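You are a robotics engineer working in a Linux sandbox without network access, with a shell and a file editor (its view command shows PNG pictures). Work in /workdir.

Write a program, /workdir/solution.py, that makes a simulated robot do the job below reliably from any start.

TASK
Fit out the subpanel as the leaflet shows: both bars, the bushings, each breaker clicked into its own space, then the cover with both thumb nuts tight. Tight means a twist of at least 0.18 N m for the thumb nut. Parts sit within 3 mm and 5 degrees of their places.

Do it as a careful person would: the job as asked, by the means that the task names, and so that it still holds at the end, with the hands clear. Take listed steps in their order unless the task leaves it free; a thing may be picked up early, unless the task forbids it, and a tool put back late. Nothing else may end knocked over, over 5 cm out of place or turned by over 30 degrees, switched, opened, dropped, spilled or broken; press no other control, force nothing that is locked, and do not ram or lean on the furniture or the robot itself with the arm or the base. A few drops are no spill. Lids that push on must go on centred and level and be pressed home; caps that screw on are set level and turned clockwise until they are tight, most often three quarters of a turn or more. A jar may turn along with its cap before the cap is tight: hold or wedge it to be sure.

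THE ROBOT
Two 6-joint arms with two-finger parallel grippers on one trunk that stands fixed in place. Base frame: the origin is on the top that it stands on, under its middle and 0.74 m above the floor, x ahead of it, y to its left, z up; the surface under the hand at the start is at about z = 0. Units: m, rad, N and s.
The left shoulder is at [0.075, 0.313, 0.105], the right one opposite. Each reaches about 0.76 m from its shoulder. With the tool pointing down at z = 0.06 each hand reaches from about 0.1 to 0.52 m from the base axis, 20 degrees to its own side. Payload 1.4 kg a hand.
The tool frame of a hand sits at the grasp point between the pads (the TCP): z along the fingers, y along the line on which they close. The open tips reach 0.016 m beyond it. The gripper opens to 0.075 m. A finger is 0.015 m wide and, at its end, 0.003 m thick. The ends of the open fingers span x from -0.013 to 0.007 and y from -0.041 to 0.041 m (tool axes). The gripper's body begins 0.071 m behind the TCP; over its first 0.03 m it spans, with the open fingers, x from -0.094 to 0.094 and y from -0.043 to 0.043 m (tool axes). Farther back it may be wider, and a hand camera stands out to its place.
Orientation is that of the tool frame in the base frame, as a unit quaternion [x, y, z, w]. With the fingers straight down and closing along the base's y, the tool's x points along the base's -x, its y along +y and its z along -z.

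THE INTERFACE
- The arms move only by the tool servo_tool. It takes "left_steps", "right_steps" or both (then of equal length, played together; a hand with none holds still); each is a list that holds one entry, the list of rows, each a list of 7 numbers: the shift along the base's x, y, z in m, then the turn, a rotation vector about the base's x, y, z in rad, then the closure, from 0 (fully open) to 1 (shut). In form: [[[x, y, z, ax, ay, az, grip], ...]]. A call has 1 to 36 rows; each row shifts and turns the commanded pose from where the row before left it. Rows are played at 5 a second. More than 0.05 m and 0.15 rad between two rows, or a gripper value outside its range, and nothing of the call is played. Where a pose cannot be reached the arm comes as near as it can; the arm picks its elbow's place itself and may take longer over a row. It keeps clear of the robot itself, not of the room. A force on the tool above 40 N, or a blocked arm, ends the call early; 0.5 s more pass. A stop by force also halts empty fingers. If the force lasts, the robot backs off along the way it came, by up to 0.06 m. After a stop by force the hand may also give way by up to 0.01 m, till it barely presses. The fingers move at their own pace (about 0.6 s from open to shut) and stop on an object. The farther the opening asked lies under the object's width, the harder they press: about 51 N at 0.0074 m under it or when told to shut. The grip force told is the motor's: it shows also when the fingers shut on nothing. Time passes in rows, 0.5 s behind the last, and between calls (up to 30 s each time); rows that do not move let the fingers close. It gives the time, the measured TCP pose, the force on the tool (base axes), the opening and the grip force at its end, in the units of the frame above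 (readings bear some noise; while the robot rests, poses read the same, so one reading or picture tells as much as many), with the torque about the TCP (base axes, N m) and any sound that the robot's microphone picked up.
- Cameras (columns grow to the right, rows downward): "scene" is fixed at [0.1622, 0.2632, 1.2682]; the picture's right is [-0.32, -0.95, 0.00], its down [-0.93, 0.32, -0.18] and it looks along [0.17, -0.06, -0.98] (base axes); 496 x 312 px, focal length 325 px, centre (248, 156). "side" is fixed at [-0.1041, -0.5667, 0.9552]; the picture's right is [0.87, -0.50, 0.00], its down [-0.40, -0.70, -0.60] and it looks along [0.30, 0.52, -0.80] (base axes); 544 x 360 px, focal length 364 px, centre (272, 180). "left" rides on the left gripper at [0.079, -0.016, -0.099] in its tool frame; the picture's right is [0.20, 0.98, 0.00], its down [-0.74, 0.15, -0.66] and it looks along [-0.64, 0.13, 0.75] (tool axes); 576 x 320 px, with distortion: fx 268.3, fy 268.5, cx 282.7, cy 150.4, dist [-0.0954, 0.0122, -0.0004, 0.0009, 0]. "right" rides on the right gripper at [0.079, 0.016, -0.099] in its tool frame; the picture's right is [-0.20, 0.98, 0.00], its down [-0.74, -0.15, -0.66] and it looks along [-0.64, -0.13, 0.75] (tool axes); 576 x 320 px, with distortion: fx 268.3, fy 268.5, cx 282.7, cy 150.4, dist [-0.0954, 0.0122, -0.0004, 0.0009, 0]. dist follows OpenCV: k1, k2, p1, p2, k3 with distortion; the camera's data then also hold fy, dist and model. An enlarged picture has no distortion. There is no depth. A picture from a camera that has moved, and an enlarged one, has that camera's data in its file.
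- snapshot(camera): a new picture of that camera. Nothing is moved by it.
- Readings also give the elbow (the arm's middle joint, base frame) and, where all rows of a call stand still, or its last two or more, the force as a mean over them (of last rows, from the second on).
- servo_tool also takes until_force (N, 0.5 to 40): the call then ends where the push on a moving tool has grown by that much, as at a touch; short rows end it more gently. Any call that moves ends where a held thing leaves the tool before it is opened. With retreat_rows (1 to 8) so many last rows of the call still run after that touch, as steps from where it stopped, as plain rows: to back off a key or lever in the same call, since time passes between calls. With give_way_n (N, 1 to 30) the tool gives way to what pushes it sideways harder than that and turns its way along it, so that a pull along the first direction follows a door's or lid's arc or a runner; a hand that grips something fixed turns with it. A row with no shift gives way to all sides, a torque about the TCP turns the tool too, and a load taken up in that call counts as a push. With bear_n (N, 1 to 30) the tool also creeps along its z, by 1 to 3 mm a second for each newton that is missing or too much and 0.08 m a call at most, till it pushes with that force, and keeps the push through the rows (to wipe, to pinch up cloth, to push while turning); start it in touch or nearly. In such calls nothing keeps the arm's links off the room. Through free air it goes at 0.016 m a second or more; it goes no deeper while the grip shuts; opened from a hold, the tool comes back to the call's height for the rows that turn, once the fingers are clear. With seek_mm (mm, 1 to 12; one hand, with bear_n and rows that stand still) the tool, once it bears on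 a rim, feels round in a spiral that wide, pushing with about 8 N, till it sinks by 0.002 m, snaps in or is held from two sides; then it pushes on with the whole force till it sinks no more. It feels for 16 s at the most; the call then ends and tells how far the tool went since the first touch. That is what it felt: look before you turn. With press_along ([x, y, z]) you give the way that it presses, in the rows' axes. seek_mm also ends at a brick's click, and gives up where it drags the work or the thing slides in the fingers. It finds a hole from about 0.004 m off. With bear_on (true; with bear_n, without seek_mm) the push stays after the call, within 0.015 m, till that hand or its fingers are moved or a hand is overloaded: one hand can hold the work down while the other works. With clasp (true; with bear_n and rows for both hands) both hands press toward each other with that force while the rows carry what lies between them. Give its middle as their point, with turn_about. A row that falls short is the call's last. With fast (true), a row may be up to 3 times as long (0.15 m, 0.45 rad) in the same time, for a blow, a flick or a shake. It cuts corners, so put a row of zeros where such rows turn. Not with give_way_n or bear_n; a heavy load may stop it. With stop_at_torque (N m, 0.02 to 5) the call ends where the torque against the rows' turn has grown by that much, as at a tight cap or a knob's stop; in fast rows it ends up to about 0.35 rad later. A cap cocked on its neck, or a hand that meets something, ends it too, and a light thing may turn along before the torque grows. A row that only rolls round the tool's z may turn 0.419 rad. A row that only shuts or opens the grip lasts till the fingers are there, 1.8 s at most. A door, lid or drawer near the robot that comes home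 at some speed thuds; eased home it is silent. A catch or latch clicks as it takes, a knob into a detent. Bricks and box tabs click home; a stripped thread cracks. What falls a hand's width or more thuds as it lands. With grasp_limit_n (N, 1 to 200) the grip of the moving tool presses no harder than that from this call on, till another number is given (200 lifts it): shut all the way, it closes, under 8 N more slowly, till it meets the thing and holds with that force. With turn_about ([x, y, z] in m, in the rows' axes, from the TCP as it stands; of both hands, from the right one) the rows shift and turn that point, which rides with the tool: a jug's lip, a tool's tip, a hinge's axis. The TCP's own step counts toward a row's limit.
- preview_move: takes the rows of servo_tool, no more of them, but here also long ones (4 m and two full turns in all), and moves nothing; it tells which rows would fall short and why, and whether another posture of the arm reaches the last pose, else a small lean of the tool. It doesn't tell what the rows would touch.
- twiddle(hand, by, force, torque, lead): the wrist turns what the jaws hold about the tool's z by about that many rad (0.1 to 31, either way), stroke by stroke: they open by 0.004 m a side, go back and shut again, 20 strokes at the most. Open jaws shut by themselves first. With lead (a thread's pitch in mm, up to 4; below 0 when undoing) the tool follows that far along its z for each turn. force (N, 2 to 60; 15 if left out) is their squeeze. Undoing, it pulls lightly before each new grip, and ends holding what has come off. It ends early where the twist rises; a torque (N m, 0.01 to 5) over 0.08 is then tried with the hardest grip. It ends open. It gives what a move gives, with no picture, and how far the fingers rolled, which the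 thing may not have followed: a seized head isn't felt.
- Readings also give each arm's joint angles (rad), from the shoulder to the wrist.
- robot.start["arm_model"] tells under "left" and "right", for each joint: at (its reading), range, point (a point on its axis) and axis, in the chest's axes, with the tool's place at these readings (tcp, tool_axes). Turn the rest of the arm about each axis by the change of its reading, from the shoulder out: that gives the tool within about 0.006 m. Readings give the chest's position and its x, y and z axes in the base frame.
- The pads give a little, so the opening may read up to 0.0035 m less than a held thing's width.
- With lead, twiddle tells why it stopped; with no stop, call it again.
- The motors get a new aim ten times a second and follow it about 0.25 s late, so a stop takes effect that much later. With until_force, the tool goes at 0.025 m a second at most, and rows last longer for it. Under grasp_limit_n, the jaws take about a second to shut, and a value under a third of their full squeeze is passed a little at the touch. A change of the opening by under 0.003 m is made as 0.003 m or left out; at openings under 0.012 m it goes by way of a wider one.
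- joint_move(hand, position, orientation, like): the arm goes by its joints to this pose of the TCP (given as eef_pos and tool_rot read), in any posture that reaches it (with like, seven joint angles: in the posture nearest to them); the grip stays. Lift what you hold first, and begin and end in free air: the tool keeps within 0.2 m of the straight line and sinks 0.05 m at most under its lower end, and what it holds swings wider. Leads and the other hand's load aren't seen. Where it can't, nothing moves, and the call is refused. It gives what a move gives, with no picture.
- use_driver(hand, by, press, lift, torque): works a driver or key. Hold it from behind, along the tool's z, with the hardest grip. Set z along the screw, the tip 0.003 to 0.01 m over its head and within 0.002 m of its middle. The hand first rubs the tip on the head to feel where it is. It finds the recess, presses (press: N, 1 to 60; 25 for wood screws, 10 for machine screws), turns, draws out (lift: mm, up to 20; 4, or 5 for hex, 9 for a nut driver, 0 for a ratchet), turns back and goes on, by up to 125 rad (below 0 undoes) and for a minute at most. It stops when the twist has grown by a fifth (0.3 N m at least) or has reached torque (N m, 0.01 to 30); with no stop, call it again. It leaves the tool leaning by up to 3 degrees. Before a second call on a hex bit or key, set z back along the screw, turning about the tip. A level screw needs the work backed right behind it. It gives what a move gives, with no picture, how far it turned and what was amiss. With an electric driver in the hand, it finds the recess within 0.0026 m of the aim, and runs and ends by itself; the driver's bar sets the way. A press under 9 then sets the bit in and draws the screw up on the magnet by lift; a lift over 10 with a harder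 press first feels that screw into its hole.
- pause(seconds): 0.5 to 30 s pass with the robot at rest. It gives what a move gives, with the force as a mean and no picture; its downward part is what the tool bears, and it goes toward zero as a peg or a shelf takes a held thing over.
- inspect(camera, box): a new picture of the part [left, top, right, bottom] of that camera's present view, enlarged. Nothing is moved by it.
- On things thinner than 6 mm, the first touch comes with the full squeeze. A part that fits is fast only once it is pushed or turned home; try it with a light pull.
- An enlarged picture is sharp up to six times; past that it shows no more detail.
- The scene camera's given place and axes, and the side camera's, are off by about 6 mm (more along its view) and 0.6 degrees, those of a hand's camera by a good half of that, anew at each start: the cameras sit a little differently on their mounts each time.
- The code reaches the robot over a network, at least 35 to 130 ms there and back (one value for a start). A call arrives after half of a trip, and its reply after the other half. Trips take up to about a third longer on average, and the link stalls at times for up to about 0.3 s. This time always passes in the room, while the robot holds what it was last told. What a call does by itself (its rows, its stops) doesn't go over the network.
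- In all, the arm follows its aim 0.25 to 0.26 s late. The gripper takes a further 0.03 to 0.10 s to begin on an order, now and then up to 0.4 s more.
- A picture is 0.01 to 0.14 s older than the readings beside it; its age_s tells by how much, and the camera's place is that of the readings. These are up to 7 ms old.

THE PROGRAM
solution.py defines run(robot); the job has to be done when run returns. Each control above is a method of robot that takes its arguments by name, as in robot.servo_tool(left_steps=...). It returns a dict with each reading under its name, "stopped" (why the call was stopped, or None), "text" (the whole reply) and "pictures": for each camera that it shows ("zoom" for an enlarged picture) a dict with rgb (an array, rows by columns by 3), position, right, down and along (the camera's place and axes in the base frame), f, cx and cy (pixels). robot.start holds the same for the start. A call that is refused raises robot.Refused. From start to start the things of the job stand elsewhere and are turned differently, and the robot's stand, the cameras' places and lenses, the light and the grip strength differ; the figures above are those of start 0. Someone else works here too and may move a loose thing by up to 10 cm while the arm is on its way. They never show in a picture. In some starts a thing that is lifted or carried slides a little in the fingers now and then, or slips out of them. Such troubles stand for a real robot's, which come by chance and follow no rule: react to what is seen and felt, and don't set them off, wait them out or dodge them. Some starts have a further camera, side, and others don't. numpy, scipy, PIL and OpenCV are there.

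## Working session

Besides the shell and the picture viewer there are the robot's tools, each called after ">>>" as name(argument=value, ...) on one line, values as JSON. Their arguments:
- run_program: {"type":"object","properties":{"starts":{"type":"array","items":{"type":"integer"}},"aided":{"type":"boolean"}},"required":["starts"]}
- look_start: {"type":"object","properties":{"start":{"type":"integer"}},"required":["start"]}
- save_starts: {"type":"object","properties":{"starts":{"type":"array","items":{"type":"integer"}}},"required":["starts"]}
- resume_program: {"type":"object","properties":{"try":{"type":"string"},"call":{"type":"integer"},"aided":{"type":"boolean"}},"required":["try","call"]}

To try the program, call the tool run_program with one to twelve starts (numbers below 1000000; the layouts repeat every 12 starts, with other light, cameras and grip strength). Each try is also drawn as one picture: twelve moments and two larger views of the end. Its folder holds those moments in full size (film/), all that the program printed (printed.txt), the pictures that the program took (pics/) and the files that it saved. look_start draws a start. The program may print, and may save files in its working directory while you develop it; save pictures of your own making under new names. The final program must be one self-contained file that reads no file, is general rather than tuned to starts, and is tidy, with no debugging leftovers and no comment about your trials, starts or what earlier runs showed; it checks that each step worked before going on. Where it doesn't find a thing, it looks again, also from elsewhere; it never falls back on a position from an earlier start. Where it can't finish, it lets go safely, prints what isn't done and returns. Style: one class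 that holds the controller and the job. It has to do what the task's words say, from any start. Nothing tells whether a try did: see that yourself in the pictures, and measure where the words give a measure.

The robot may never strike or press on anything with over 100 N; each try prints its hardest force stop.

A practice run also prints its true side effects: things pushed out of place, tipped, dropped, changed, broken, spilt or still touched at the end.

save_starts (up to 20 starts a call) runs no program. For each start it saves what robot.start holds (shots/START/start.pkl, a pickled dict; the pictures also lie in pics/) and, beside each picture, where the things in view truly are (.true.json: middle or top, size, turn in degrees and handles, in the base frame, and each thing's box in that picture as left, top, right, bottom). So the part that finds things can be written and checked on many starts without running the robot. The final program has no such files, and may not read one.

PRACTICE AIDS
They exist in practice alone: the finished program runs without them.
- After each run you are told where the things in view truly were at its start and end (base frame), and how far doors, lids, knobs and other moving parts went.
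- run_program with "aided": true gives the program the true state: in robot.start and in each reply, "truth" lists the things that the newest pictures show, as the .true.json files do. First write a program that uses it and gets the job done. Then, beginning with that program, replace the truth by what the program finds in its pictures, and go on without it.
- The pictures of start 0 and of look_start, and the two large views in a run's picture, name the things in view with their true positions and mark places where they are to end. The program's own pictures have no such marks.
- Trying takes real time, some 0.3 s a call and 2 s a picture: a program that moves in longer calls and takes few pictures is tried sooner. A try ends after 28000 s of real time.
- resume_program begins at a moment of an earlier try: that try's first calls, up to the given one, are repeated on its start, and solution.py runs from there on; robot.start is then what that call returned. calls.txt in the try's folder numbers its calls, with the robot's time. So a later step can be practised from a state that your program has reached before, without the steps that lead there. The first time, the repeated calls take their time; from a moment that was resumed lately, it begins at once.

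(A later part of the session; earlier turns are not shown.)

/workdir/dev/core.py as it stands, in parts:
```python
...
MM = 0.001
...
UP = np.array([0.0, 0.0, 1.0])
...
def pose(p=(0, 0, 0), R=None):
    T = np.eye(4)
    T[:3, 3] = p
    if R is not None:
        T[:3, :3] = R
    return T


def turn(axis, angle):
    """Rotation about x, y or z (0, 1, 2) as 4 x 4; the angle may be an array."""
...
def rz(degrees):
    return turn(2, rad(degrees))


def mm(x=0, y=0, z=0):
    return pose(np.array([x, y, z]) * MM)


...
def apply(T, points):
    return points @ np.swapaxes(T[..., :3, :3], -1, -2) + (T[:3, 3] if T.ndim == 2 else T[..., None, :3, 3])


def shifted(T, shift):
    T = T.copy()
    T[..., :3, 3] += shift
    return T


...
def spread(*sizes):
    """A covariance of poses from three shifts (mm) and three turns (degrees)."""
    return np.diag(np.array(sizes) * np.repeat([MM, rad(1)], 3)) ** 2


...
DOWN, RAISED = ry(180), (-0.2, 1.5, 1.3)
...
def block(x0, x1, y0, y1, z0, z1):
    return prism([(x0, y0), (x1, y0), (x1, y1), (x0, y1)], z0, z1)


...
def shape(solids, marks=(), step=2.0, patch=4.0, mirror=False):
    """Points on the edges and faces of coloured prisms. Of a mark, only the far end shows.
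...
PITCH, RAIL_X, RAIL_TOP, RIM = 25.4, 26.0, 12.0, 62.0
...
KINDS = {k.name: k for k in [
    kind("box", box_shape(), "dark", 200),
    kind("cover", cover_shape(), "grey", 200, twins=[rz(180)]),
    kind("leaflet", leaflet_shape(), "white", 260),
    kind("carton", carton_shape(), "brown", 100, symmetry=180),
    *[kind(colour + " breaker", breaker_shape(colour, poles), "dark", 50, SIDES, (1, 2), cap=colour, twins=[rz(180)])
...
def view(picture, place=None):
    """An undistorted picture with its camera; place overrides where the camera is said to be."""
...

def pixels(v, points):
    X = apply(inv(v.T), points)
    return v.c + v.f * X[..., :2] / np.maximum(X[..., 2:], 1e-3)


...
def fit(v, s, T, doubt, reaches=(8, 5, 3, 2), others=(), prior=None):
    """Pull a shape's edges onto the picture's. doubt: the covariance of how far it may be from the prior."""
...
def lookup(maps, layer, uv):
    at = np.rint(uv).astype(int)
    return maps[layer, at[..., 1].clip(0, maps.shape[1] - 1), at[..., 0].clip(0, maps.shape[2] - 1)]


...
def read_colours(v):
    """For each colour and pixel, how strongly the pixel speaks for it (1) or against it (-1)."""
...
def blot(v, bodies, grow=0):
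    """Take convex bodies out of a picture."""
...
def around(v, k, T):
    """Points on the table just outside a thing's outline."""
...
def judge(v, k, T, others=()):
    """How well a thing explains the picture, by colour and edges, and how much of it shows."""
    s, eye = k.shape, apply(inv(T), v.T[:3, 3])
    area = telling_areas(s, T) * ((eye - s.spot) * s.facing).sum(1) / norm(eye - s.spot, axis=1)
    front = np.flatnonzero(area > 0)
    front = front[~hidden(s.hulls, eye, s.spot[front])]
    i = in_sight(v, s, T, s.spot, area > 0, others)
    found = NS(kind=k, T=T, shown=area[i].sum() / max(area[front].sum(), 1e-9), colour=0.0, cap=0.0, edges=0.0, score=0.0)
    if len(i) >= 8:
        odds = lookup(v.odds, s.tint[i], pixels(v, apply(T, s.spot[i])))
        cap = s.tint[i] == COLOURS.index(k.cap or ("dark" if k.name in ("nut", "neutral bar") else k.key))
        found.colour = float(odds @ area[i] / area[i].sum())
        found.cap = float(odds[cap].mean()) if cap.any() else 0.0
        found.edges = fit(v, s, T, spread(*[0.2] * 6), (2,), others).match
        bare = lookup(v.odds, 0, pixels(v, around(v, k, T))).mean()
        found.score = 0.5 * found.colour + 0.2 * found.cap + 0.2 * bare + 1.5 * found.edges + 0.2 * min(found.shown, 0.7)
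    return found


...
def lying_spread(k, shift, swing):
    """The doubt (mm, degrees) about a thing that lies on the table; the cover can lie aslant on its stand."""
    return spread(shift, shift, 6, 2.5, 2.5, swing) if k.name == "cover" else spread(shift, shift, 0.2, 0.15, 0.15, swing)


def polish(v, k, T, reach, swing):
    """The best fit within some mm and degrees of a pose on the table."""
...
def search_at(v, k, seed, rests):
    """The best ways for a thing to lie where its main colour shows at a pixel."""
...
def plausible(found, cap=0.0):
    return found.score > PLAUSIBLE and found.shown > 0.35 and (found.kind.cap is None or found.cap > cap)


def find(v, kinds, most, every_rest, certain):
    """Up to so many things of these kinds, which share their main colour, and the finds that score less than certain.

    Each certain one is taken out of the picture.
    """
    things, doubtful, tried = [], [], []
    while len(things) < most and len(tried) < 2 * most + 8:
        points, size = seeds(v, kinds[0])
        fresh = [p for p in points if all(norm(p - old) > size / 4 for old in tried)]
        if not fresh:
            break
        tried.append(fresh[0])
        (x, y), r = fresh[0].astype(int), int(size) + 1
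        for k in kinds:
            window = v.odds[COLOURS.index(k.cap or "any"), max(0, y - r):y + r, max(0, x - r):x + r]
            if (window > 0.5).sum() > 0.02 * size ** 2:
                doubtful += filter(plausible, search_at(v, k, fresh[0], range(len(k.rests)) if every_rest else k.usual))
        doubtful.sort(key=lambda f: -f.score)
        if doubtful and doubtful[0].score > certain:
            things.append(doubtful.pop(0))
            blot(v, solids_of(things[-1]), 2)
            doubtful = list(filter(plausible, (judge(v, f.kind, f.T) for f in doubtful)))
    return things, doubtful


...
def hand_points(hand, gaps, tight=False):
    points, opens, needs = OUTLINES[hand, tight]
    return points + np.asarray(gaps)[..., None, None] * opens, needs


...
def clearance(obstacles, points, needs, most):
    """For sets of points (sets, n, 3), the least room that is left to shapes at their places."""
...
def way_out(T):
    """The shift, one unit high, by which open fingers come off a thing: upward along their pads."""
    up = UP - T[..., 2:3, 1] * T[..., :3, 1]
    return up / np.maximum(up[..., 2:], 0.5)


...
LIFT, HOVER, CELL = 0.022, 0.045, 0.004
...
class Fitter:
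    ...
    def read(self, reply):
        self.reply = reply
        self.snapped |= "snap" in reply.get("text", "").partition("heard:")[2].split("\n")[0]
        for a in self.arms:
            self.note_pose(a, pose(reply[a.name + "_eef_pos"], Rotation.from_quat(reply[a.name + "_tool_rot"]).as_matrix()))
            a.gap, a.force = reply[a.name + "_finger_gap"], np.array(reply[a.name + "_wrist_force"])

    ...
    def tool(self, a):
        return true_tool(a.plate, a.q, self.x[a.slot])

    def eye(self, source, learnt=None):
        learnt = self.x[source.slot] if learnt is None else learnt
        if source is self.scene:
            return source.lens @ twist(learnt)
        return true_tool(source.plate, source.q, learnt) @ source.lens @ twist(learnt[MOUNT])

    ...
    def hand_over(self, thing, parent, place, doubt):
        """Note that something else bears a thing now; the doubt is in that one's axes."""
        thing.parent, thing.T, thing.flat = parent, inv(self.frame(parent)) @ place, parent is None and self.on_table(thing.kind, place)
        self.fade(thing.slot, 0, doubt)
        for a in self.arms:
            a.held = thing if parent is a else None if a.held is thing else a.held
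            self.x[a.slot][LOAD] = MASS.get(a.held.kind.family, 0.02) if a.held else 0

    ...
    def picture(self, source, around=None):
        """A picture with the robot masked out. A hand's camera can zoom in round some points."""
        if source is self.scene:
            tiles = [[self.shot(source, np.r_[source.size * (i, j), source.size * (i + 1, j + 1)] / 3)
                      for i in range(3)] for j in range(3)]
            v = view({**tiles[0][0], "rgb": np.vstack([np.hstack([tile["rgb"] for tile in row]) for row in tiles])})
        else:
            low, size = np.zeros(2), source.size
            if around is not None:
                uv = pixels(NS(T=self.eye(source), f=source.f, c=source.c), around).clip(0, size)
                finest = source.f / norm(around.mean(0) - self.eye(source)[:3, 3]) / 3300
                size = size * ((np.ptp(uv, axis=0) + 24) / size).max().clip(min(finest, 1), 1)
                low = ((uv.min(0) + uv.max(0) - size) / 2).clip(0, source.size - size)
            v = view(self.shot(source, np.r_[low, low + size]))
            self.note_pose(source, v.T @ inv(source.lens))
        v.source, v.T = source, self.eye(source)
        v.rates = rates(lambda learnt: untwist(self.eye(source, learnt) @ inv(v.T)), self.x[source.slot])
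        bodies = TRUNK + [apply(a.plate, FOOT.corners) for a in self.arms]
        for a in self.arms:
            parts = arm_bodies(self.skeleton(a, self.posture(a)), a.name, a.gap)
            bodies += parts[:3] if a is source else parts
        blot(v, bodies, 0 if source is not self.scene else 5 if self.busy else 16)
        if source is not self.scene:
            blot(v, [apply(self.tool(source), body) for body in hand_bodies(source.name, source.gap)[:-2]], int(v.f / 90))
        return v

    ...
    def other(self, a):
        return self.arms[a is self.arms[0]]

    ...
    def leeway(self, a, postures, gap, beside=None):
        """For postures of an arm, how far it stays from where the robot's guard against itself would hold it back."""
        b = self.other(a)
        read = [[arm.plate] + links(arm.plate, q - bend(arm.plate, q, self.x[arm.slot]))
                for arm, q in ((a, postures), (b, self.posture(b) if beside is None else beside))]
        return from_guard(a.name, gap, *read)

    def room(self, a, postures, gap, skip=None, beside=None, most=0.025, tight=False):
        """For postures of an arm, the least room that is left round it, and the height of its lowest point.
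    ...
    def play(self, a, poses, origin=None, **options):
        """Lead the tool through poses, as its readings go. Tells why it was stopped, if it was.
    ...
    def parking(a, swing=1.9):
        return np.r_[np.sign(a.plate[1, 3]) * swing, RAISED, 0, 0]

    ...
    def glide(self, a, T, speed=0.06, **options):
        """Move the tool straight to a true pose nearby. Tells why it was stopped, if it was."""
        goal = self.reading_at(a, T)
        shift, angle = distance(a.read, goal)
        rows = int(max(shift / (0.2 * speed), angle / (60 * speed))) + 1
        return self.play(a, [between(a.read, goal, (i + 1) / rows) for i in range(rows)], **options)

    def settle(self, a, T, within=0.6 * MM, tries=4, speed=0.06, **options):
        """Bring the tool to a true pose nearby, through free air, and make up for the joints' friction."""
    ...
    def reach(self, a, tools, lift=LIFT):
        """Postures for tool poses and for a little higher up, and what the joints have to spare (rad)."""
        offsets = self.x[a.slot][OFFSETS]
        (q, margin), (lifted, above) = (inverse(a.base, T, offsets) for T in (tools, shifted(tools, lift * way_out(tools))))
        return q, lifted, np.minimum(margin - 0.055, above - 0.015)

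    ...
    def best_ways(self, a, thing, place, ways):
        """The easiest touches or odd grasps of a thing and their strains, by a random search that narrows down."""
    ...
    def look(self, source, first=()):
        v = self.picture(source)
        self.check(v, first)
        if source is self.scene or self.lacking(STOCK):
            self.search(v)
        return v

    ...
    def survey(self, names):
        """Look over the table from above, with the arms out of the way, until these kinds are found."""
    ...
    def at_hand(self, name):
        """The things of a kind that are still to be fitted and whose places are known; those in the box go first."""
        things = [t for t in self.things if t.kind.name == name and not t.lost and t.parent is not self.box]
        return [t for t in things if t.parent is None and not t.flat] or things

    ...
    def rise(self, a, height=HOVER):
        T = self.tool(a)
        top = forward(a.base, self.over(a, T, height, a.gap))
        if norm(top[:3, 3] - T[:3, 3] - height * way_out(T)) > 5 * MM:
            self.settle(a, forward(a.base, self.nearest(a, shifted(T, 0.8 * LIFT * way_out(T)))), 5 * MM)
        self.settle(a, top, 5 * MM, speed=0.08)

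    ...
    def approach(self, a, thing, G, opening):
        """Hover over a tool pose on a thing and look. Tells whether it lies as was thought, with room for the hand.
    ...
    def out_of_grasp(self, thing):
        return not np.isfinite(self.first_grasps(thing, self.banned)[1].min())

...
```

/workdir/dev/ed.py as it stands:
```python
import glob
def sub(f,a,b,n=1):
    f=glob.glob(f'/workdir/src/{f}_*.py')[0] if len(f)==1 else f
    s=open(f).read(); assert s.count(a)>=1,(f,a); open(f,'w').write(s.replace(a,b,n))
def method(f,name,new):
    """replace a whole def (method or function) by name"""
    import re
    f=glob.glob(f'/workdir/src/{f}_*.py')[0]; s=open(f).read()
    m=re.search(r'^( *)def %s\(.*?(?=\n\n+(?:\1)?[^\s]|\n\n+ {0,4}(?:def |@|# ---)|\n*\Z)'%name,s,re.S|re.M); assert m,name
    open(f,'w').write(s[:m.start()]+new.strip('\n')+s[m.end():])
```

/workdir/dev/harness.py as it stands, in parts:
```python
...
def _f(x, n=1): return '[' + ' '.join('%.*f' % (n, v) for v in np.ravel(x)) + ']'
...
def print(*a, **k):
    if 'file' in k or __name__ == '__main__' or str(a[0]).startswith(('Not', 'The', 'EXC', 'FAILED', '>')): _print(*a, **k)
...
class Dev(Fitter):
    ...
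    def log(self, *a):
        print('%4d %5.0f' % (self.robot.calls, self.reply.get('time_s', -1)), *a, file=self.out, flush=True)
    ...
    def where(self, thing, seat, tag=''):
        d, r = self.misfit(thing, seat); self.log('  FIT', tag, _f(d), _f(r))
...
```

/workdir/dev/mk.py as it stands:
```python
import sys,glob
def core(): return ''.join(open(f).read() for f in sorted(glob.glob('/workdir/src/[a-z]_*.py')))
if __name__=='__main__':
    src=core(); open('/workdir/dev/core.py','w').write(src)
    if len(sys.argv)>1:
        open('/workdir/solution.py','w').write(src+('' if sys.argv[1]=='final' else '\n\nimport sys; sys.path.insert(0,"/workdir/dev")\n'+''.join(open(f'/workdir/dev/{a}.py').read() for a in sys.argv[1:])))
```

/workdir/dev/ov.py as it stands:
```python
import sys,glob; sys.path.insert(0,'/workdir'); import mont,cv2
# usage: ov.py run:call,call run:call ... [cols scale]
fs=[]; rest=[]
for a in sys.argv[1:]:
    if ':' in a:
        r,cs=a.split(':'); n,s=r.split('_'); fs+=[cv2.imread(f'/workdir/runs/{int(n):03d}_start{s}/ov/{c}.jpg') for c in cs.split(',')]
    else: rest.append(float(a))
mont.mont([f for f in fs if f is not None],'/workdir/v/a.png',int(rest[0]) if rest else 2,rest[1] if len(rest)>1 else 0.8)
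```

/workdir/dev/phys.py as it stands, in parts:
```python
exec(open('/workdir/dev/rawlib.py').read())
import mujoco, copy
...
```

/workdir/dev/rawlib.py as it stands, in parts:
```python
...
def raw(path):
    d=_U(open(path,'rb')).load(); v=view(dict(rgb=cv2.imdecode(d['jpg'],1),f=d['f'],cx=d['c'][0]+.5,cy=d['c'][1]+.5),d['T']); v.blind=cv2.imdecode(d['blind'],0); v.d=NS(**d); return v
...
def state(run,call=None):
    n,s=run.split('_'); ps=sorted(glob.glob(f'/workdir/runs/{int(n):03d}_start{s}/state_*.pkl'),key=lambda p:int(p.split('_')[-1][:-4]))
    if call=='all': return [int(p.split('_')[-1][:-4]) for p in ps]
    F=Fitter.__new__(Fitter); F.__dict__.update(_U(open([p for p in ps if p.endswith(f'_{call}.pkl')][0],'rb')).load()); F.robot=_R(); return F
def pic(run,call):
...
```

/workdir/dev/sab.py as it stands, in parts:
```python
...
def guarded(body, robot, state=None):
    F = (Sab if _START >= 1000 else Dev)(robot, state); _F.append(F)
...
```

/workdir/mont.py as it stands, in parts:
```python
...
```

```bash
cd /workdir/dev; export OMP_NUM_THREADS=1 OPENBLAS_NUM_THREADS=1
sed -n 1,112p ../src/e_body.py | grep -v '^$' | head -100; ls ../runs/045_start202/state_* | head -3; sed -n '/^def state/,/^def /p' rawlib.py | head -12; grep -n "^def \|^JOINT\|^RAISED" ../src/a_base.py
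```

```text
# ---------------------------------------------------------------- the robot's body
def tube(a, b, radius):
    """Points whose hull is a capsule."""
    ball = np.array([(x, y, z) for x in (-1, 0, 1) for y in (-1, 0, 1) for z in (-1, 0, 1) if x or y or z], float)
    ball *= radius / norm(ball, axis=1)[:, None]
    return np.vstack([a + ball, b + ball])
# One finger, level by level: z, x from, x to, thickness (mm).
FINGER = [(16, -7, 5, 3), (8, -13, 7, 5), (0, -20, 7, 8), (-22, -42, 8, 15), (-37, -62, 9, 23), (-50, -94, 10, 30),
          (-64, -94, 10, 30)]
PALM = [block(-94, 10, -48, 48, -88, -62), block(-94, -10, -34, 34, -140, -88)]
def finger(side, gap, first=0, last=None):
    """Corners (m, tool frame) of some levels of a finger."""
    return np.array([(x, side * (gap / MM / 2 + y), z) for z, x0, x1, thick in FINGER[first:last]
                     for x in (x0, x1) for y in (0, thick)]) * MM
def stalk(hand):
    """The middle of a hand's camera, and where its stalk leaves the wrist (tool frame)."""
    return np.array([0.086, 0.017 if hand == "right" else -0.017, -0.108]), np.array([-0.044, 0, -0.112])
def hand_bodies(hand, gap):
    camera, root = stalk(hand)
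    return ([finger(s, gap, i, i + 2) for s in (-1, 1) for i in range(len(FINGER) - 1)] + PALM
            + [tube(camera, camera, 0.024), tube(camera, root, 0.012)])
def arm_bodies(frames, hand, gap):
    """Convex bodies of an arm, as points in the base frame."""
    at = [T[:3, 3] for T in frames]
    crook = apply(frames[2], np.array([-0.055, 0, 0.045]))
    return ([tube(at[0], at[0] + 0.1 * UP, 0.045), tube(at[1], at[2], 0.045), tube(at[2], crook, 0.052),
             tube(crook, at[3], 0.045), tube(at[3], at[4], 0.052), tube(at[4], apply(frames[5], 0.05 * UP), 0.045)]
            + [apply(frames[6], body) for body in hand_bodies(hand, gap)])
def along_edges(solid, spacing):
    """Points on the edges of a prism."""
    k = len(solid) // 2
    pairs = [(a + i, a + (i + 1) % k) for a in (0, k) for i in range(k)] + [(i, k + i) for i in range(k)]
    points = np.vstack([np.linspace(solid[a], solid[b], int(norm(solid[a] - solid[b]) / spacing) + 2) for a, b in pairs])
    return np.unique(points.round(5), axis=0)
def finger_points(gap, spacing, ribs=(0.5,)):
    """Points along the fingers' edges, and along some lines on their backs."""
    levels = [finger(side, gap).reshape(-1, 4, 3) for side in (-1, 1)]
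    rails = [r[:, k] for r in levels for k in range(4)] + [r[2:, 1] + t * (r[2:, 3] - r[2:, 1]) for r in levels for t in ribs]
    return np.vstack([np.linspace(a, b, int(norm(a - b) / spacing) + 1, endpoint=False)
                      for rail in rails for a, b in zip(rail, rail[1:])])
def hand_outline(hand, tight):
    """Points (tool frame) on or in the shut hand, how each moves as the hand opens, and the room (m) that each needs.
    For tight places there are more points, and the fingers need hardly any room.
    """
    camera, root = stalk(hand)
    fingers = finger_points(1e-6, 0.003, (0.2, 0.45, 0.7)) if tight else finger_points(1e-6, 0.009)
    palm = along_edges(PALM[0], 0.012)
    balls = [(camera, 0.019), (root - 0.013 * UP, 0.034)] + [(root + t * (camera - root), 0.009) for t in (0.4, 0.55, 0.7, 0.85)]
    points = np.vstack([fingers, palm, [centre for centre, _ in balls]])
    opens = np.sign(points) * [0, 0.5, 0] * (np.arange(len(points)) < len(fingers))[:, None]
    radii = np.r_[np.zeros(len(fingers) + len(palm)), [radius for _, radius in balls]]
    margins = 0.0005 + 0.04 * norm(points - [0, 0, 0.014], axis=1)
    return points, opens, radii + np.where(tight & (points[:, 2] > -0.04), 0, margins)
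OUTLINES = {(hand, tight): hand_outline(hand, tight) for hand in HANDS for tight in (False, True)}
def hand_points(hand, gaps, tight=False):
    points, opens, needs = OUTLINES[hand, tight]
    return points + np.asarray(gaps)[..., None, None] * opens, needs
def capsules(frames):
    """An arm from its foot to its hand, as ends and radii."""
    at, sideways = [T[..., :3, 3] for T in frames], 0.015 * frames[0][..., :3, 1]
    crook = at[2] + frames[2][..., :3, :3] @ [-0.055, 0, 0.045]
    return [(at[0], at[0] + 0.05 * UP, 0.045), (at[1] - sideways, at[1] + sideways, 0.045), (at[1], at[2], 0.032),
            (at[2], crook, 0.05), (crook, at[3], 0.042), (at[3], at[4], 0.045),
            (at[4], at[5] + 0.05 * frames[5][..., :3, 2], 0.042)]
def from_capsules(points, bodies):
    """Distances of points (..., n, 3) from the nearest of some capsules."""
    out = np.inf
    for a, b, radius in bodies:
        a, b = a[..., None, :], b[..., None, :]
        t = (((points - a) * (b - a)).sum(-1) / ((b - a) ** 2).sum(-1)).clip(0, 1)
        out = np.minimum(out, norm(points - a - t[..., None] * (b - a), axis=-1) - radius)
    return out
def from_solids(solids, hulls, points, most):
    """Distances of points (n, 3) from the nearest of some convex solids, up to a most for each."""
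    out = np.zeros(len(points)) + most
    for solid, hull in zip(solids, hulls):
        i = np.flatnonzero(points[:, 2] < solid[:, 2].max() + out)
        away = norm(np.maximum(np.maximum(solid.min(0) - points[i], points[i] - solid.max(0)), 0), axis=1)
        i, away = i[away < out[i]], away[away < out[i]]
        out[i] = np.minimum(out[i], np.maximum(away, (points[i] @ hull[:, :3].T + hull[:, 3]).max(1)))
    return out
../runs/045_start202/state_1003.pkl
../runs/045_start202/state_1035.pkl
../runs/045_start202/state_1110.pkl
def state(run,call=None):
    n,s=run.split('_'); ps=sorted(glob.glob(f'/workdir/runs/{int(n):03d}_start{s}/state_*.pkl'),key=lambda p:int(p.split('_')[-1][:-4]))
    if call=='all': return [int(p.split('_')[-1][:-4]) for p in ps]
    F=Fitter.__new__(Fitter); F.__dict__.update(_U(open([p for p in ps if p.endswith(f'_{call}.pkl')][0],'rb')).load()); F.robot=_R(); return F
def pic(run,call):
20:def rot(vector):
24:def rotvec(T):
28:def pose(p=(0, 0, 0), R=None):
36:def turn(axis, angle):
48:def rx(degrees):
52:def ry(degrees):
56:def rz(degrees):
60:def mm(x=0, y=0, z=0):
64:def twist(x):
68:def untwist(T):
72:def apply(T, points):
76:def shifted(T, shift):
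82:def distance(A, B):
87:def between(A, B, share):
91:def spread(*sizes):
101:JOINT_LOW = np.array([-2.58, -1.536, 0.035, -1.536, -1.536, -2.059])
102:JOINT_HIGH = np.array([2.58, 2.059, 3.054, 1.536, 1.536, 2.059])
106:def links(base, q):
122:def forward(base, q):
126:def upper_limits(elbow):
131:def inverse(base, T, offsets=0):
160:def bend(base, q, learnt):
173:def true_tool(base, q, learnt):
178:def rates(function, x):
```

View /workdir/v/a.png

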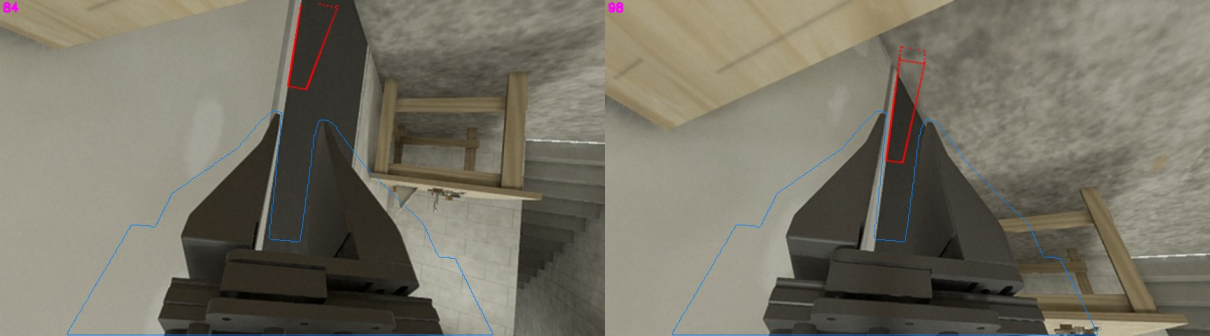

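```bash
cd /workdir/dev; export OMP_NUM_THREADS=1 OPENBLAS_NUM_THREADS=1
grep "ADOPT\|PIC scene" ../runs/045_start1000/log.txt | cut -c1-70 | awk '{print $1,$3,$4,$5,$NF}' | tr '\n' ';'; python3 ov.py 45_1000:81 1 0.62
cat > /tmp/n1.py <<'E'
exec(open('/workdir/dev/rawlib.py').read())
S=state('45_202','all'); F=state('45_202',S[0]); F.banned=[]; a=F.arms[1]; k=KINDS['nut']
nut=min([t for t in F.things if t.kind is k],key=lambda t:t.T[0,3]); nut.T=mm(123,-374.5,0); nut.lost=False
print(S[0],_f(F.box.T[:3,3]/MM),_f(a.plate[:3,3]/MM))
rng=np.random.default_rng(0); parked=F.parking(F.other(a))
def ev(X):
    T=turn(0,X[:,0])@turn(1,X[:,1])@DOWN@turn(2,X[:,2]); s=X[:,3]; op=0.0254+2*np.abs(s)+0.007
    T[:,:3,3]=nut.T[:3,3]+np.c_[0*s,0*s,X[:,5]]-(T[:,:3,:3]@np.c_[-0.001+X[:,4],s,0*s+0.016][...,None])[...,0]
    q,l,m=F.reach(a,T); lee=np.minimum(F.leeway(a,q,op,parked),F.leeway(a,l,op,parked)); lw=F.leeway; F.leeway=lambda *x:np.ones(len(q)); r=F.room(a,q,op,nut,parked)[0]; F.leeway=lw
    return m,lee,r,T
for smax in (0,0.01,0.02):
    lo,hi=np.array([-.7,-.7,-3.2,-smax,-.004,.004]),np.array([.7,.7,3.2,smax,.004,.010]); X=rng.uniform(lo,hi,(6000,6))
    for it in range(7):
        m,lee,r,T=ev(X); sc=np.min([m*0.2,lee+0.004,r],0); b=np.argsort(-sc)[:40]
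        if it<6: X=np.vstack([X[b],(np.repeat(X[b],30,0)+rng.normal(size=(1200,6))*(hi-lo)*0.04*0.7**it).clip(lo,hi)])
    for i in b[:20:10]: print(smax,'margin %.2f lee %.1f room %.1f'%(m[i],lee[i]/MM,r[i]/MM),'z',_f(T[i,:3,2],2),'y',_f(T[i,:3,1],2),'x',_f(T[i,:3,0],2),_f(X[i,3:]/MM))
E
python3 /tmp/n1.py
```

```text
9 PIC scene f 872;9 ADOPT leaflet [634 2.57;9 ADOPT box [254 1.98;9 ADOPT cover [375 2.05;9 ADOPT carton [630 1.96;9 ADOPT yellow breaker sco;9 ADOPT white breaker scor;9 ADOPT white breaker scor;9 ADOPT yellow breaker sc;9 ADOPT yellow breaker sco;9 ADOPT blue breaker score;9 ADOPT orange breaker sco;9 ADOPT bushing [307 2.24;9 ADOPT nut [80 2.31;9 ADOPT nut [400 2.17;20 PIC scene f 872;20 ADOPT bushing [412 2.26;20 ADOPT bushing [472 2.26;30 ADOPT ground bar 1.87;59 PIC scene f 872;70 PIC scene f 872;70 ADOPT neutral bar 1;81 PIC scene f 872;81 ADOPT neutral bar 1.;95 PIC scene f 872;109 PIC scene f 872;122 PIC scene f 872;112 [245.0 -302.4 0.0] [59.9 -299.9 0.0]
0 margin 0.32 lee -1.1 room -1.4 z [-0.23 -0.29 -0.93] y [0.89 0.33 -0.32] x [-0.40 0.90 -0.18] [0.0 3.5 9.1]
0 margin 0.32 lee -1.5 room -1.4 z [-0.23 -0.28 -0.93] y [0.89 0.34 -0.32] x [-0.40 0.90 -0.17] [0.0 3.5 9.2]
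0.01 margin 0.31 lee -3.8 room -0.7 z [-0.22 -0.29 -0.93] y [0.97 0.06 -0.25] x [-0.13 0.95 -0.27] [-7.1 2.9 9.9]
0.01 margin 0.32 lee -4.7 room -0.7 z [-0.21 -0.26 -0.94] y [0.97 0.04 -0.23] x [-0.09 0.96 -0.25] [-7.2 2.6 9.7]
0.02 margin 0.29 lee -1.5 room -0.9 z [-0.32 0.04 -0.95] y [-0.11 0.99 0.08] x [-0.94 -0.13 0.31] [-14.6 1.0 7.4]
0.02 margin 0.29 lee -0.8 room -1.0 z [-0.33 0.04 -0.94] y [-0.10 0.99 0.08] x [-0.94 -0.13 0.32] [-14.2 0.9 7.7]
```

View /workdir/v/a.png

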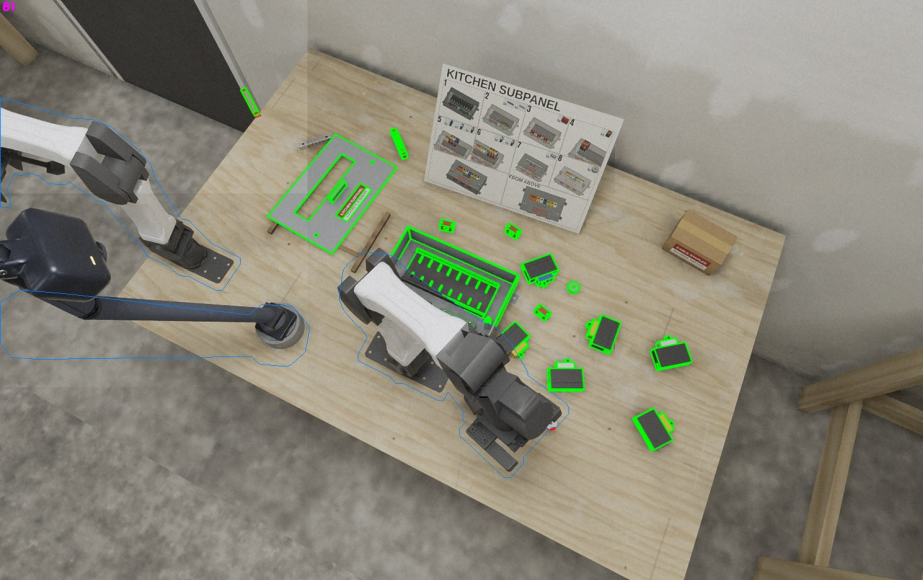

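```bash
cd /workdir/dev; export OMP_NUM_THREADS=1 OPENBLAS_NUM_THREADS=1
cat > /tmp/n2.py <<'E'
exec(open('/workdir/dev/rawlib.py').read())
k=KINDS['nut']; rng=np.random.default_rng(0)
for run in ('45_202','39_154','33_142'):
  S=state(run,'all'); F=state(run,S[0]); F.banned=[]; a=F.arms[1]
  nut=min([t for t in F.things if t.kind is k],key=lambda t:t.T[0,3]); nut.T=pose(F.box.T[:3,3]*[1,1,0])@mm(-122,-73,0); nut.lost=False; parked=F.parking(F.other(a))
  def ev(X):
    T=turn(0,X[:,0])@turn(1,X[:,1])@DOWN@turn(2,X[:,2]); s=X[:,3]; op=0.0254+2*np.abs(s)+0.007
    T[:,:3,3]=nut.T[:3,3]+np.c_[0*s,0*s,X[:,5]]-(T[:,:3,:3]@np.c_[-0.001+X[:,4],s,0*s+0.016][...,None])[...,0]
    q,l,m=F.reach(a,T); lee=np.minimum(F.leeway(a,q,op,parked),F.leeway(a,l,op,parked)); lw=F.leeway; F.leeway=lambda *x:np.ones(len(q)); r=F.room(a,q,op,nut,parked,tight=it>1)[0]; F.leeway=lw
    return m,lee,r,T
  for smax,sk in ((0,0.15),(0,0.35),(0.02,0.15)):
    lo,hi=np.array([-.7,-.7,-3.2,-smax,-.004,.004]),np.array([.7,.7,3.2,smax,.004,.010]); X=rng.uniform(lo,hi,(5000,6))
    for it in range(7):
        m,lee,r,T=ev(X); sc=np.min([m*0.2,0.4*(lee+0.004),r,0.1*(sk-np.abs(T[:,2,1]))],0); b=np.argsort(-sc)[:30]
        if it<6: X=np.vstack([X[b],(np.repeat(X[b],15,0)+rng.normal(size=(450,6))*(hi-lo)*0.04*0.7**it).clip(lo,hi)])
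    for i in b[:1]: print(run,smax,'margin %.2f lee %.1f room %.1f'%(m[i],lee[i]/MM,r[i]/MM),'z',_f(T[i,:3,2],2),'y',_f(T[i,:3,1],2),'x',_f(T[i,:3,0],2),_f(X[i,3:]/MM),flush=True)
E
cat > /tmp/s1.py <<'E'
exec(open('/workdir/dev/rawlib.py').read())
import re
for d in sorted(glob.glob('/workdir/runs/04[35]*')+glob.glob('/workdir/runs/039*')):
    c=[int(l.split()[0]) for l in open(d+'/log.txt') if 'PIC scene' in l]
    v=raw(d+'/raw/%d.pkl'%c[1]); L=np.log(v.rgb+4.); h,w=np.array(L.shape[:2])//3
    st=[np.median(L[j*h:(j+1)*h,i*w]-L[j*h:(j+1)*h,i*w-1],0) for j in range(3) for i in (1,2)]+[np.median(L[j*h,i*w:(i+1)*w]-L[j*h-1,i*w:(i+1)*w],0) for j in (1,2) for i in range(3)]
    st=np.array(st); read_colours(v)
    b=[lookup(v.odds,0,pixels(v,around(v,k,T))).mean() for k,T,wh,D in v.d.things if wh=='table' and k.name!='leaflet']
    print(d[-12:],'seam max %.3f'%np.abs(st[:,1]).max(),'chroma %.3f'%np.abs(st[:,0]-st[:,2]).max(),'bare',_f(sorted(b)[:3],2))
v=pic('45_1000',81); read_colours(v); print([lookup(v.odds,0,pixels(v,around(v,k,T))).mean() for k,T,wh,D in v.d.things if k.name=='neutral bar'])
E
python3 /tmp/n2.py > /tmp/o1.txt 2>&1 & python3 /tmp/s1.py; wait; cat /tmp/o1.txt
```

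```text
039_start144 seam max 0.019 chroma 0.009 bare [-0.12 0.56 0.69]
039_start146 seam max 0.053 chroma 0.006 bare [0.55 0.75 0.79]
039_start148 seam max 0.017 chroma 0.008 bare [0.00 0.00 0.00]
039_start149 seam max 0.014 chroma 0.012 bare [0.14 0.49 0.74]
039_start153 seam max 0.011 chroma 0.013 bare [0.00 0.00 0.52]
039_start154 seam max 0.034 chroma 0.013 bare [0.53 0.72 0.74]
043_start156 seam max 0.012 chroma 0.006 bare [-0.01 0.52 0.59]
043_start158 seam max 0.096 chroma 0.031 bare [0.43 0.65 0.77]
043_start161 seam max 0.011 chroma 0.006 bare [0.42 0.66 0.70]
043_start164 seam max 0.032 chroma 0.013 bare [0.54 0.76 0.82]
45_start1000 seam max 0.108 chroma 0.026 bare [0.00 0.00 0.31]
45_start1008 seam max 0.013 chroma 0.010 bare [-0.08 0.65 0.71]
45_start1013 seam max 0.023 chroma 0.006 bare [0.35 0.73 0.75]
045_start202 seam max 0.011 chroma 0.006 bare [0.37 0.54 0.58]
045_start203 seam max 0.011 chroma 0.007 bare [0.56 0.57 0.63]
045_start210 seam max 0.068 chroma 0.023 bare [0.32 0.41 0.66]
[np.float32(-0.75845796)]
45_202 0 margin 0.31 lee -3.8 room 0.0 z [-0.24 0.07 -0.97] y [-0.25 0.96 0.14] x [-0.94 -0.28 0.21] [0.0 1.8 6.6]
45_202 0 margin 0.26 lee -1.4 room 0.0 z [-0.17 0.26 -0.95] y [-0.34 0.89 0.31] x [-0.93 -0.37 0.07] [0.0 3.7 9.1]
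45_202 0.02 margin 0.37 lee 5.4 room 0.0 z [0.03 0.12 -0.99] y [0.38 0.92 0.12] x [-0.92 0.38 0.02] [16.4 -0.9 8.3]
39_154 0 margin 0.30 lee -4.0 room 0.0 z [-0.28 0.07 -0.96] y [-0.25 0.96 0.14] x [-0.93 -0.28 0.25] [0.0 -0.6 6.5]
39_154 0 margin 0.30 lee -2.9 room 0.0 z [-0.31 0.02 -0.95] y [-0.23 0.97 0.09] x [-0.92 -0.24 0.30] [0.0 0.3 7.6]
39_154 0.02 margin 0.29 lee -0.9 room 0.0 z [-0.35 0.05 -0.93] y [-0.15 0.98 0.11] x [-0.92 -0.18 0.34] [-17.5 3.1 6.0]
33_142 0 margin 0.32 lee -2.5 room 0.0 z [-0.23 0.09 -0.97] y [-0.19 0.97 0.13] x [-0.95 -0.21 0.21] [0.0 0.9 5.6]
33_142 0 margin 0.27 lee -3.0 room 0.0 z [-0.21 0.22 -0.95] y [-0.32 0.91 0.28] x [-0.92 -0.37 0.12] [0.0 0.2 7.2]
33_142 0.02 margin 0.39 lee 6.5 room 0.0 z [0.05 0.09 -0.99] y [0.44 0.89 0.10] x [-0.89 0.45 -0.01] [20.0 3.0 7.8]
```

```bash
cd /workdir/dev; export OMP_NUM_THREADS=1 OPENBLAS_NUM_THREADS=1
cat > /tmp/e1.py <<'E'
exec(open('/workdir/dev/ed.py').read())
sub('e','''        out[i] = np.minimum(out[i], np.maximum(away, (points[i] @ hull[:, :3].T + hull[:, 3]).max(1)))''','''        out[i] = np.minimum(out[i], np.maximum(np.where(away > 0, away, -1), (points[i] @ hull[:, :3].T + hull[:, 3]).max(1)))''')
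sub('d','''colour=0.0, cap=0.0, edges=0.0, score=0.0)''','''cap=0.0, bare=0.0, score=0.0)''')
sub('d','''        found.colour = float(odds @ area[i] / area[i].sum())
''','''        colour, edges = odds @ area[i] / area[i].sum(), fit(v, s, T, spread(*[0.2] * 6), (2,), others).match
''')
sub('d','''        found.edges = fit(v, s, T, spread(*[0.2] * 6), (2,), others).match
        bare = lookup(v.odds, 0, pixels(v, around(v, k, T))).mean()
        found.score = 0.5 * found.colour + 0.2 * found.cap + 0.2 * bare + 1.5 * found.edges + 0.2 * min(found.shown, 0.7)
''','''        found.bare = lookup(v.odds, 0, pixels(v, around(v, k, T))).mean()
        found.score = 0.5 * colour + 0.2 * found.cap + 0.2 * found.bare + 1.5 * edges + 0.2 * min(found.shown, 0.7)
''')
sub('d','''                doubtful += filter(plausible, search_at(v, k, fresh[0], range(len(k.rests)) if every_rest else k.usual))
''','''                doubtful += [f for f in search_at(v, k, fresh[0], range(len(k.rests)) if every_rest else k.usual)
                             if plausible(f) and f.bare > -0.4]
''')
sub('c','''def pixels(v, points):''','''def stitched(tiles):
    """One picture from rows of tiles, each of which had its own exposure."""
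    logs, n = np.log(np.array(tiles, np.float32) + 4), len(tiles)
    marks = np.eye(n * n).reshape(n, n, -1)
    seams = np.vstack([np.diff(marks, axis=axis).reshape(-1, n * n) for axis in (0, 1)])
    steps = np.vstack([np.median(step, 2).reshape(-1, 3) for step in (logs[:-1, :, -1] - logs[1:, :, 0],
                                                                      logs[:, :-1, :, -1] - logs[:, 1:, :, 0])])
    gains = np.linalg.lstsq(seams, steps, rcond=None)[0].reshape(n, n, 1, 1, 3)
    return np.vstack([np.hstack(row) for row in (np.exp(logs + gains - gains[n // 2, n // 2]) - 3.5).clip(0, 255).astype(np.uint8)])


def pixels(v, points):''')
sub('f','''np.vstack([np.hstack([tile["rgb"] for tile in row]) for row in tiles])''','''stitched([[tile["rgb"] for tile in row] for row in tiles])''')
E
python3 /tmp/e1.py; python3 mk.py; grep -n "\.colour\|\.edges" ../src/*.py harness.py | head
cat > /tmp/s2.py <<'E'
exec(open('/workdir/dev/rawlib.py').read())
def restitch(v):
    h,w=np.array(v.rgb.shape[:2])//3; u=view(dict(rgb=stitched([[v.rgb[j*h:(j+1)*h,i*w:(i+1)*w] for i in range(3)] for j in range(3)]),f=v.f,cx=v.c[0]+.5,cy=v.c[1]+.5),v.T); u.blind=v.blind.copy(); u.d=v.d; return u
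k=KINDS['neutral bar']; ims=[]
for c in (9,20,81):
  v0=pic('45_1000',c); tr=[t for t in v0.d.truth if 'neutral' in t['name']]
  for v in (v0,restitch(v0)):
    read_colours(v); T=shifted(rz(137),np.array([0.479,0.205,0])); 
    if c==9: T=shifted(T,np.array([0.008,0,0]))
    f=polish(v,k,T,14,8); o=[(kk.shape,TT) for kk,TT,w,D in v.d.things if kk.name=='cover']
    for s,TT in o: blot(v,[apply(TT,x) for x in s.solids],2)
    a,b=find(v,[k],1,False,1.9); print(c,'polish %.2f sh %.2f'%(f.score,f.shown),[( '%.2f'%x.score,_f(x.T[:2,3]/MM,0)) for x in a+b])
    u=pixels(v,T[None,:3,3])[0].astype(int)
    if c==81: ims.append(cv2.resize(v.rgb[u[1]-70:u[1]+70,u[0]-90:u[0]+90,::-1],None,fx=2.5,fy=2.5,interpolation=cv2.INTER_CUBIC))
cv2.imwrite('/workdir/v/a.png',np.hstack(ims))
E
python3 /tmp/n2.py > /tmp/o1.txt 2>&1 & python3 /tmp/s2.py; wait; cat /tmp/o1.txt
```

```text
9 polish 1.45 sh 1.00 []
9 polish 1.45 sh 1.00 []
20 polish 1.53 sh 1.00 []
20 polish 1.53 sh 1.00 []
81 polish 1.53 sh 1.00 []
81 polish 1.54 sh 1.00 []
45_202 0 margin 0.31 lee -2.4 room -0.8 z [-0.30 0.02 -0.95] y [-0.25 0.96 0.10] x [-0.92 -0.27 0.29] [0.0 1.7 7.2]
45_202 0 margin 0.33 lee -5.7 room -1.0 z [-0.16 -0.29 -0.95] y [0.95 0.20 -0.22] x [-0.26 0.94 -0.24] [0.0 2.8 9.8]
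45_202 0.02 margin 0.37 lee -4.8 room -0.4 z [0.26 0.06 -0.96] y [0.34 0.93 0.15] x [-0.90 0.36 -0.23] [15.7 3.6 8.3]
39_154 0 margin 0.31 lee -3.3 room -0.9 z [-0.32 0.03 -0.95] y [-0.25 0.96 0.11] x [-0.91 -0.27 0.30] [0.0 -0.7 6.0]
39_154 0 margin 0.26 lee -2.8 room -0.8 z [-0.25 0.22 -0.94] y [-0.29 0.91 0.29] x [-0.92 -0.35 0.16] [0.0 -3.4 7.0]
39_154 0.02 margin 0.35 lee -4.3 room -0.2 z [0.19 0.09 -0.98] y [0.34 0.93 0.15] x [-0.92 0.37 -0.15] [16.1 -0.3 9.8]
33_142 0 margin 0.33 lee -4.9 room -0.7 z [0.19 0.08 -0.98] y [0.42 0.90 0.16] x [-0.89 0.44 -0.14] [0.0 0.8 9.9]
33_142 0 margin 0.33 lee -5.6 room -0.8 z [0.21 0.11 -0.97] y [0.43 0.88 0.19] x [-0.88 0.46 -0.14] [0.0 -1.0 9.4]
33_142 0.02 margin 0.38 lee -0.6 room -0.7 z [0.18 0.05 -0.98] y [0.50 0.86 0.14] x [-0.85 0.51 -0.13] [15.3 1.3 8.1]
```

```bash
cd /workdir/dev; export OMP_NUM_THREADS=1 OPENBLAS_NUM_THREADS=1
cat > /tmp/n2.py <<'E'
exec(open('/workdir/dev/rawlib.py').read())
k=KINDS['nut']; rng=np.random.default_rng(0)
SOL=shape([(block(-95,95,-145,145,-50,RIM),'any')],step=50,patch=50); FT=shape([(block(-38,38,-102,102,-50,8),'any')],step=50,patch=50)
for run in sys.argv[1:]:
  S=state(run,'all'); F=state(run,S[0]); F.banned=[]; a=F.arms[1]
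  nut=min([t for t in F.things if t.kind is k],key=lambda t:t.T[0,3]); nut.T=pose(F.box.T[:3,3]*[1,1,0])@mm(-122,-73,0); nut.lost=False; parked=F.parking(F.other(a))
  def ev(X,mode):
    T=turn(0,X[:,0])@turn(1,X[:,1])@DOWN@turn(2,X[:,2]); s=X[:,3]; op=0.0254+2*np.abs(s)+0.007
    if mode=='push':  # shut tips behind the nut, direction X3
        op=0*s; ang=s; c=nut.T[:3,3]+0.021*np.c_[np.sin(ang),np.cos(ang),0*s]; s=0*s
    else: c=nut.T[:3,3]
    T[:,:3,3]=c+np.c_[0*s,0*s,X[:,5]]-(T[:,:3,:3]@np.c_[-0.001+X[:,4],s,0*s+0.016][...,None])[...,0]
    q,l,m=F.reach(a,T); lee=np.minimum(F.leeway(a,q,op,parked),F.leeway(a,l,op,parked))
    P,needs=hand_points('right',op); P=apply(T,P); needs=np.where(needs<0.008,0,needs)
    return m,lee,clearance([(SOL,F.box.T,0)],P,needs,0.03),np.minimum(clearance([(FT,a.plate,0)],P,needs,0.03),P[...,2].min(1)),T
  for mode,smax,sk in (('g',0,0.3),('g',0.02,0.3),('push',0.8,1)):
    lo,hi=np.array([-.9,-.9,-3.2,-smax,-.004,.004]),np.array([.9,.9,3.2,smax,.004,.010]); X=rng.uniform(lo,hi,(8000,6))
    for it in range(8):
        m,lee,r,r2,T=ev(X,mode); sc=np.min([m*0.2,lee,r,r2,0.1*(sk-np.abs(T[:,2,1]))],0); b=np.argsort(-sc)[:40]
        if it<7: X=np.vstack([X[b],(np.repeat(X[b],20,0)+rng.normal(size=(800,6))*(hi-lo)*0.04*0.75**it).clip(lo,hi)])
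    for i in b[:1]: print(run,mode,smax,'margin %.2f lee %.1f box %.1f foot %.1f'%(m[i],lee[i]/MM,r[i]/MM,r2[i]/MM),'z',_f(T[i,:3,2],2),'y',_f(T[i,:3,1],2),'x',_f(T[i,:3,0],2),_f(X[i,3:]/MM),flush=True)
E
python3 /tmp/n2.py 45_202 > /tmp/o1.txt 2>&1 & python3 /tmp/n2.py 39_154 33_142; wait; cat /tmp/o1.txt
```

```text
39_154 g 0 margin 0.30 lee -5.1 box -5.1 foot 3.4 z [0.32 0.17 -0.93] y [0.43 0.85 0.31] x [-0.84 0.50 -0.20] [0.0 3.2 9.8]
39_154 g 0.02 margin 0.32 lee -5.0 box -5.0 foot -2.2 z [0.33 0.13 -0.93] y [0.60 0.73 0.32] x [-0.73 0.67 -0.17] [7.4 -0.3 9.6]
39_154 push 0.8 margin 0.31 lee -0.4 box -0.5 foot 7.8 z [0.06 0.21 -0.98] y [0.99 -0.15 0.03] x [0.14 0.97 0.22] [535.4 1.6 9.6]
33_142 g 0 margin 0.30 lee -4.4 box -4.2 foot 2.7 z [0.35 0.19 -0.92] y [0.43 0.84 0.33] x [-0.83 0.51 -0.22] [0.0 4.0 9.6]
33_142 g 0.02 margin 0.32 lee -4.4 box -4.4 foot -0.7 z [0.36 0.13 -0.92] y [0.48 0.82 0.30] x [-0.80 0.55 -0.23] [6.5 4.0 9.6]
33_142 push 0.8 margin 0.35 lee -0.1 box -0.2 foot 4.5 z [0.16 0.11 -0.98] y [0.98 -0.09 0.15] x [0.08 0.99 0.13] [798.2 1.2 5.9]
45_202 g 0 margin 0.30 lee -4.0 box -4.0 foot 3.2 z [0.35 0.19 -0.92] y [0.43 0.84 0.33] x [-0.83 0.51 -0.21] [0.0 4.0 10.0]
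45_202 g 0.02 margin 0.32 lee -4.8 box -4.8 foot -3.2 z [0.35 0.14 -0.93] y [0.63 0.70 0.34] x [-0.70 0.70 -0.16] [5.9 0.2 10.0]
45_202 push 0.8 margin 0.31 lee -0.2 box -0.4 foot 8.8 z [0.08 0.24 -0.97] y [0.99 -0.15 0.05] x [0.13 0.96 0.25] [554.4 -1.8 10.0]
```

View /workdir/v/a.png

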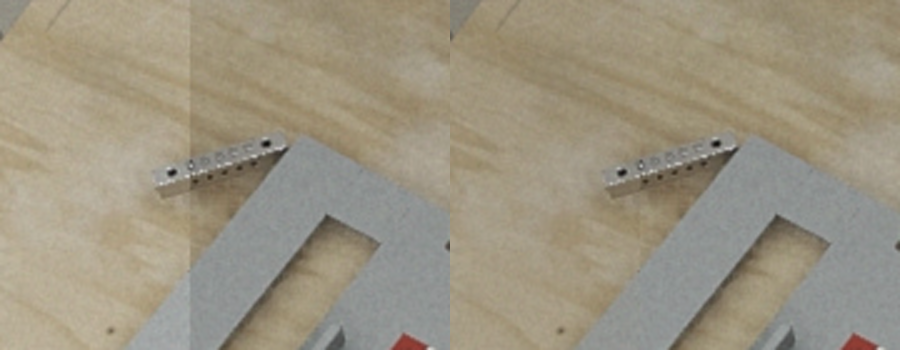

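```bash
cd /workdir/dev; cat > x11.py <<'E'
def body(F):
    F.banned=[]; F.survey(['nut'])
    def truth(): 
        t=[t for t in F.robot.truth if 'nut' in t['name'] and t['centre'][0]<0.2]; return t and _f(np.array(t[0]['centre'])/MM,0)
    for depth,length,bear in ((5,15,0),(8,15,0),(3,15,14),(5,25,0)):
        thing=min([t for t in F.at_hand('nut')],key=lambda t:t.T[0,3]); F.banned=[]
        a=F.arms[1]; ways=[(t.cost+s+5*t.opening,t) for t,s in F.best_ways(a,thing,thing.T,touches)]; touch=min(ways,key=lambda w:w[0])[1]
        if not F.approach(a,thing,touch.G,touch.opening): print('> no approach'); continue
        before=truth(); T=thing.T@touch.G
        F.settle(a, shifted(T, LIFT * way_out(T)), 2.5 * MM, 2, until_force=22)
        F.settle(a, shifted(T, 0.004 * UP), 1.2 * MM, 3)
        F.glide(a, shifted(T, -0.004 * UP), 0.015, until_force=7)
        F.play(a,[shifted(a.read,-depth*MM*UP*s) for s in (0.5,1)]); f0=a.force[2]; p0=F.tool(a)[:3,3]
        n=int(length/4)+1
        F.play(a,[shifted(a.read,np.array([0,-length*MM*(i+1)/n,0])) for i in range(n)],**(dict(bear_n=bear,press_along=[0,0,-1]) if bear else {})); f1=a.force; p1=F.tool(a)[:3,3]
        F.hand_over(thing,None,shifted(thing.T,(p1-p0)*[.5,.5,0]),lying_spread(thing.kind,8,10))
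        F.play(a,[shifted(a.read,(depth+4)*MM*UP)]); F.rise(a); F.look(a,[thing])
        print('>',depth,length,bear,'open',touch.opening,'z',_f(T[:3,2],2),'F %.0f'%f0,_f(f1,0),'tool moved',_f((p1-p0)/MM),before,truth(),thing.lost,F.out_of_grasp(thing))
def run(robot): guarded(body,robot,'/workdir/runs/045_start202/state_112.pkl')
E
python3 mk.py harness x11
```

```text
(no output)
```

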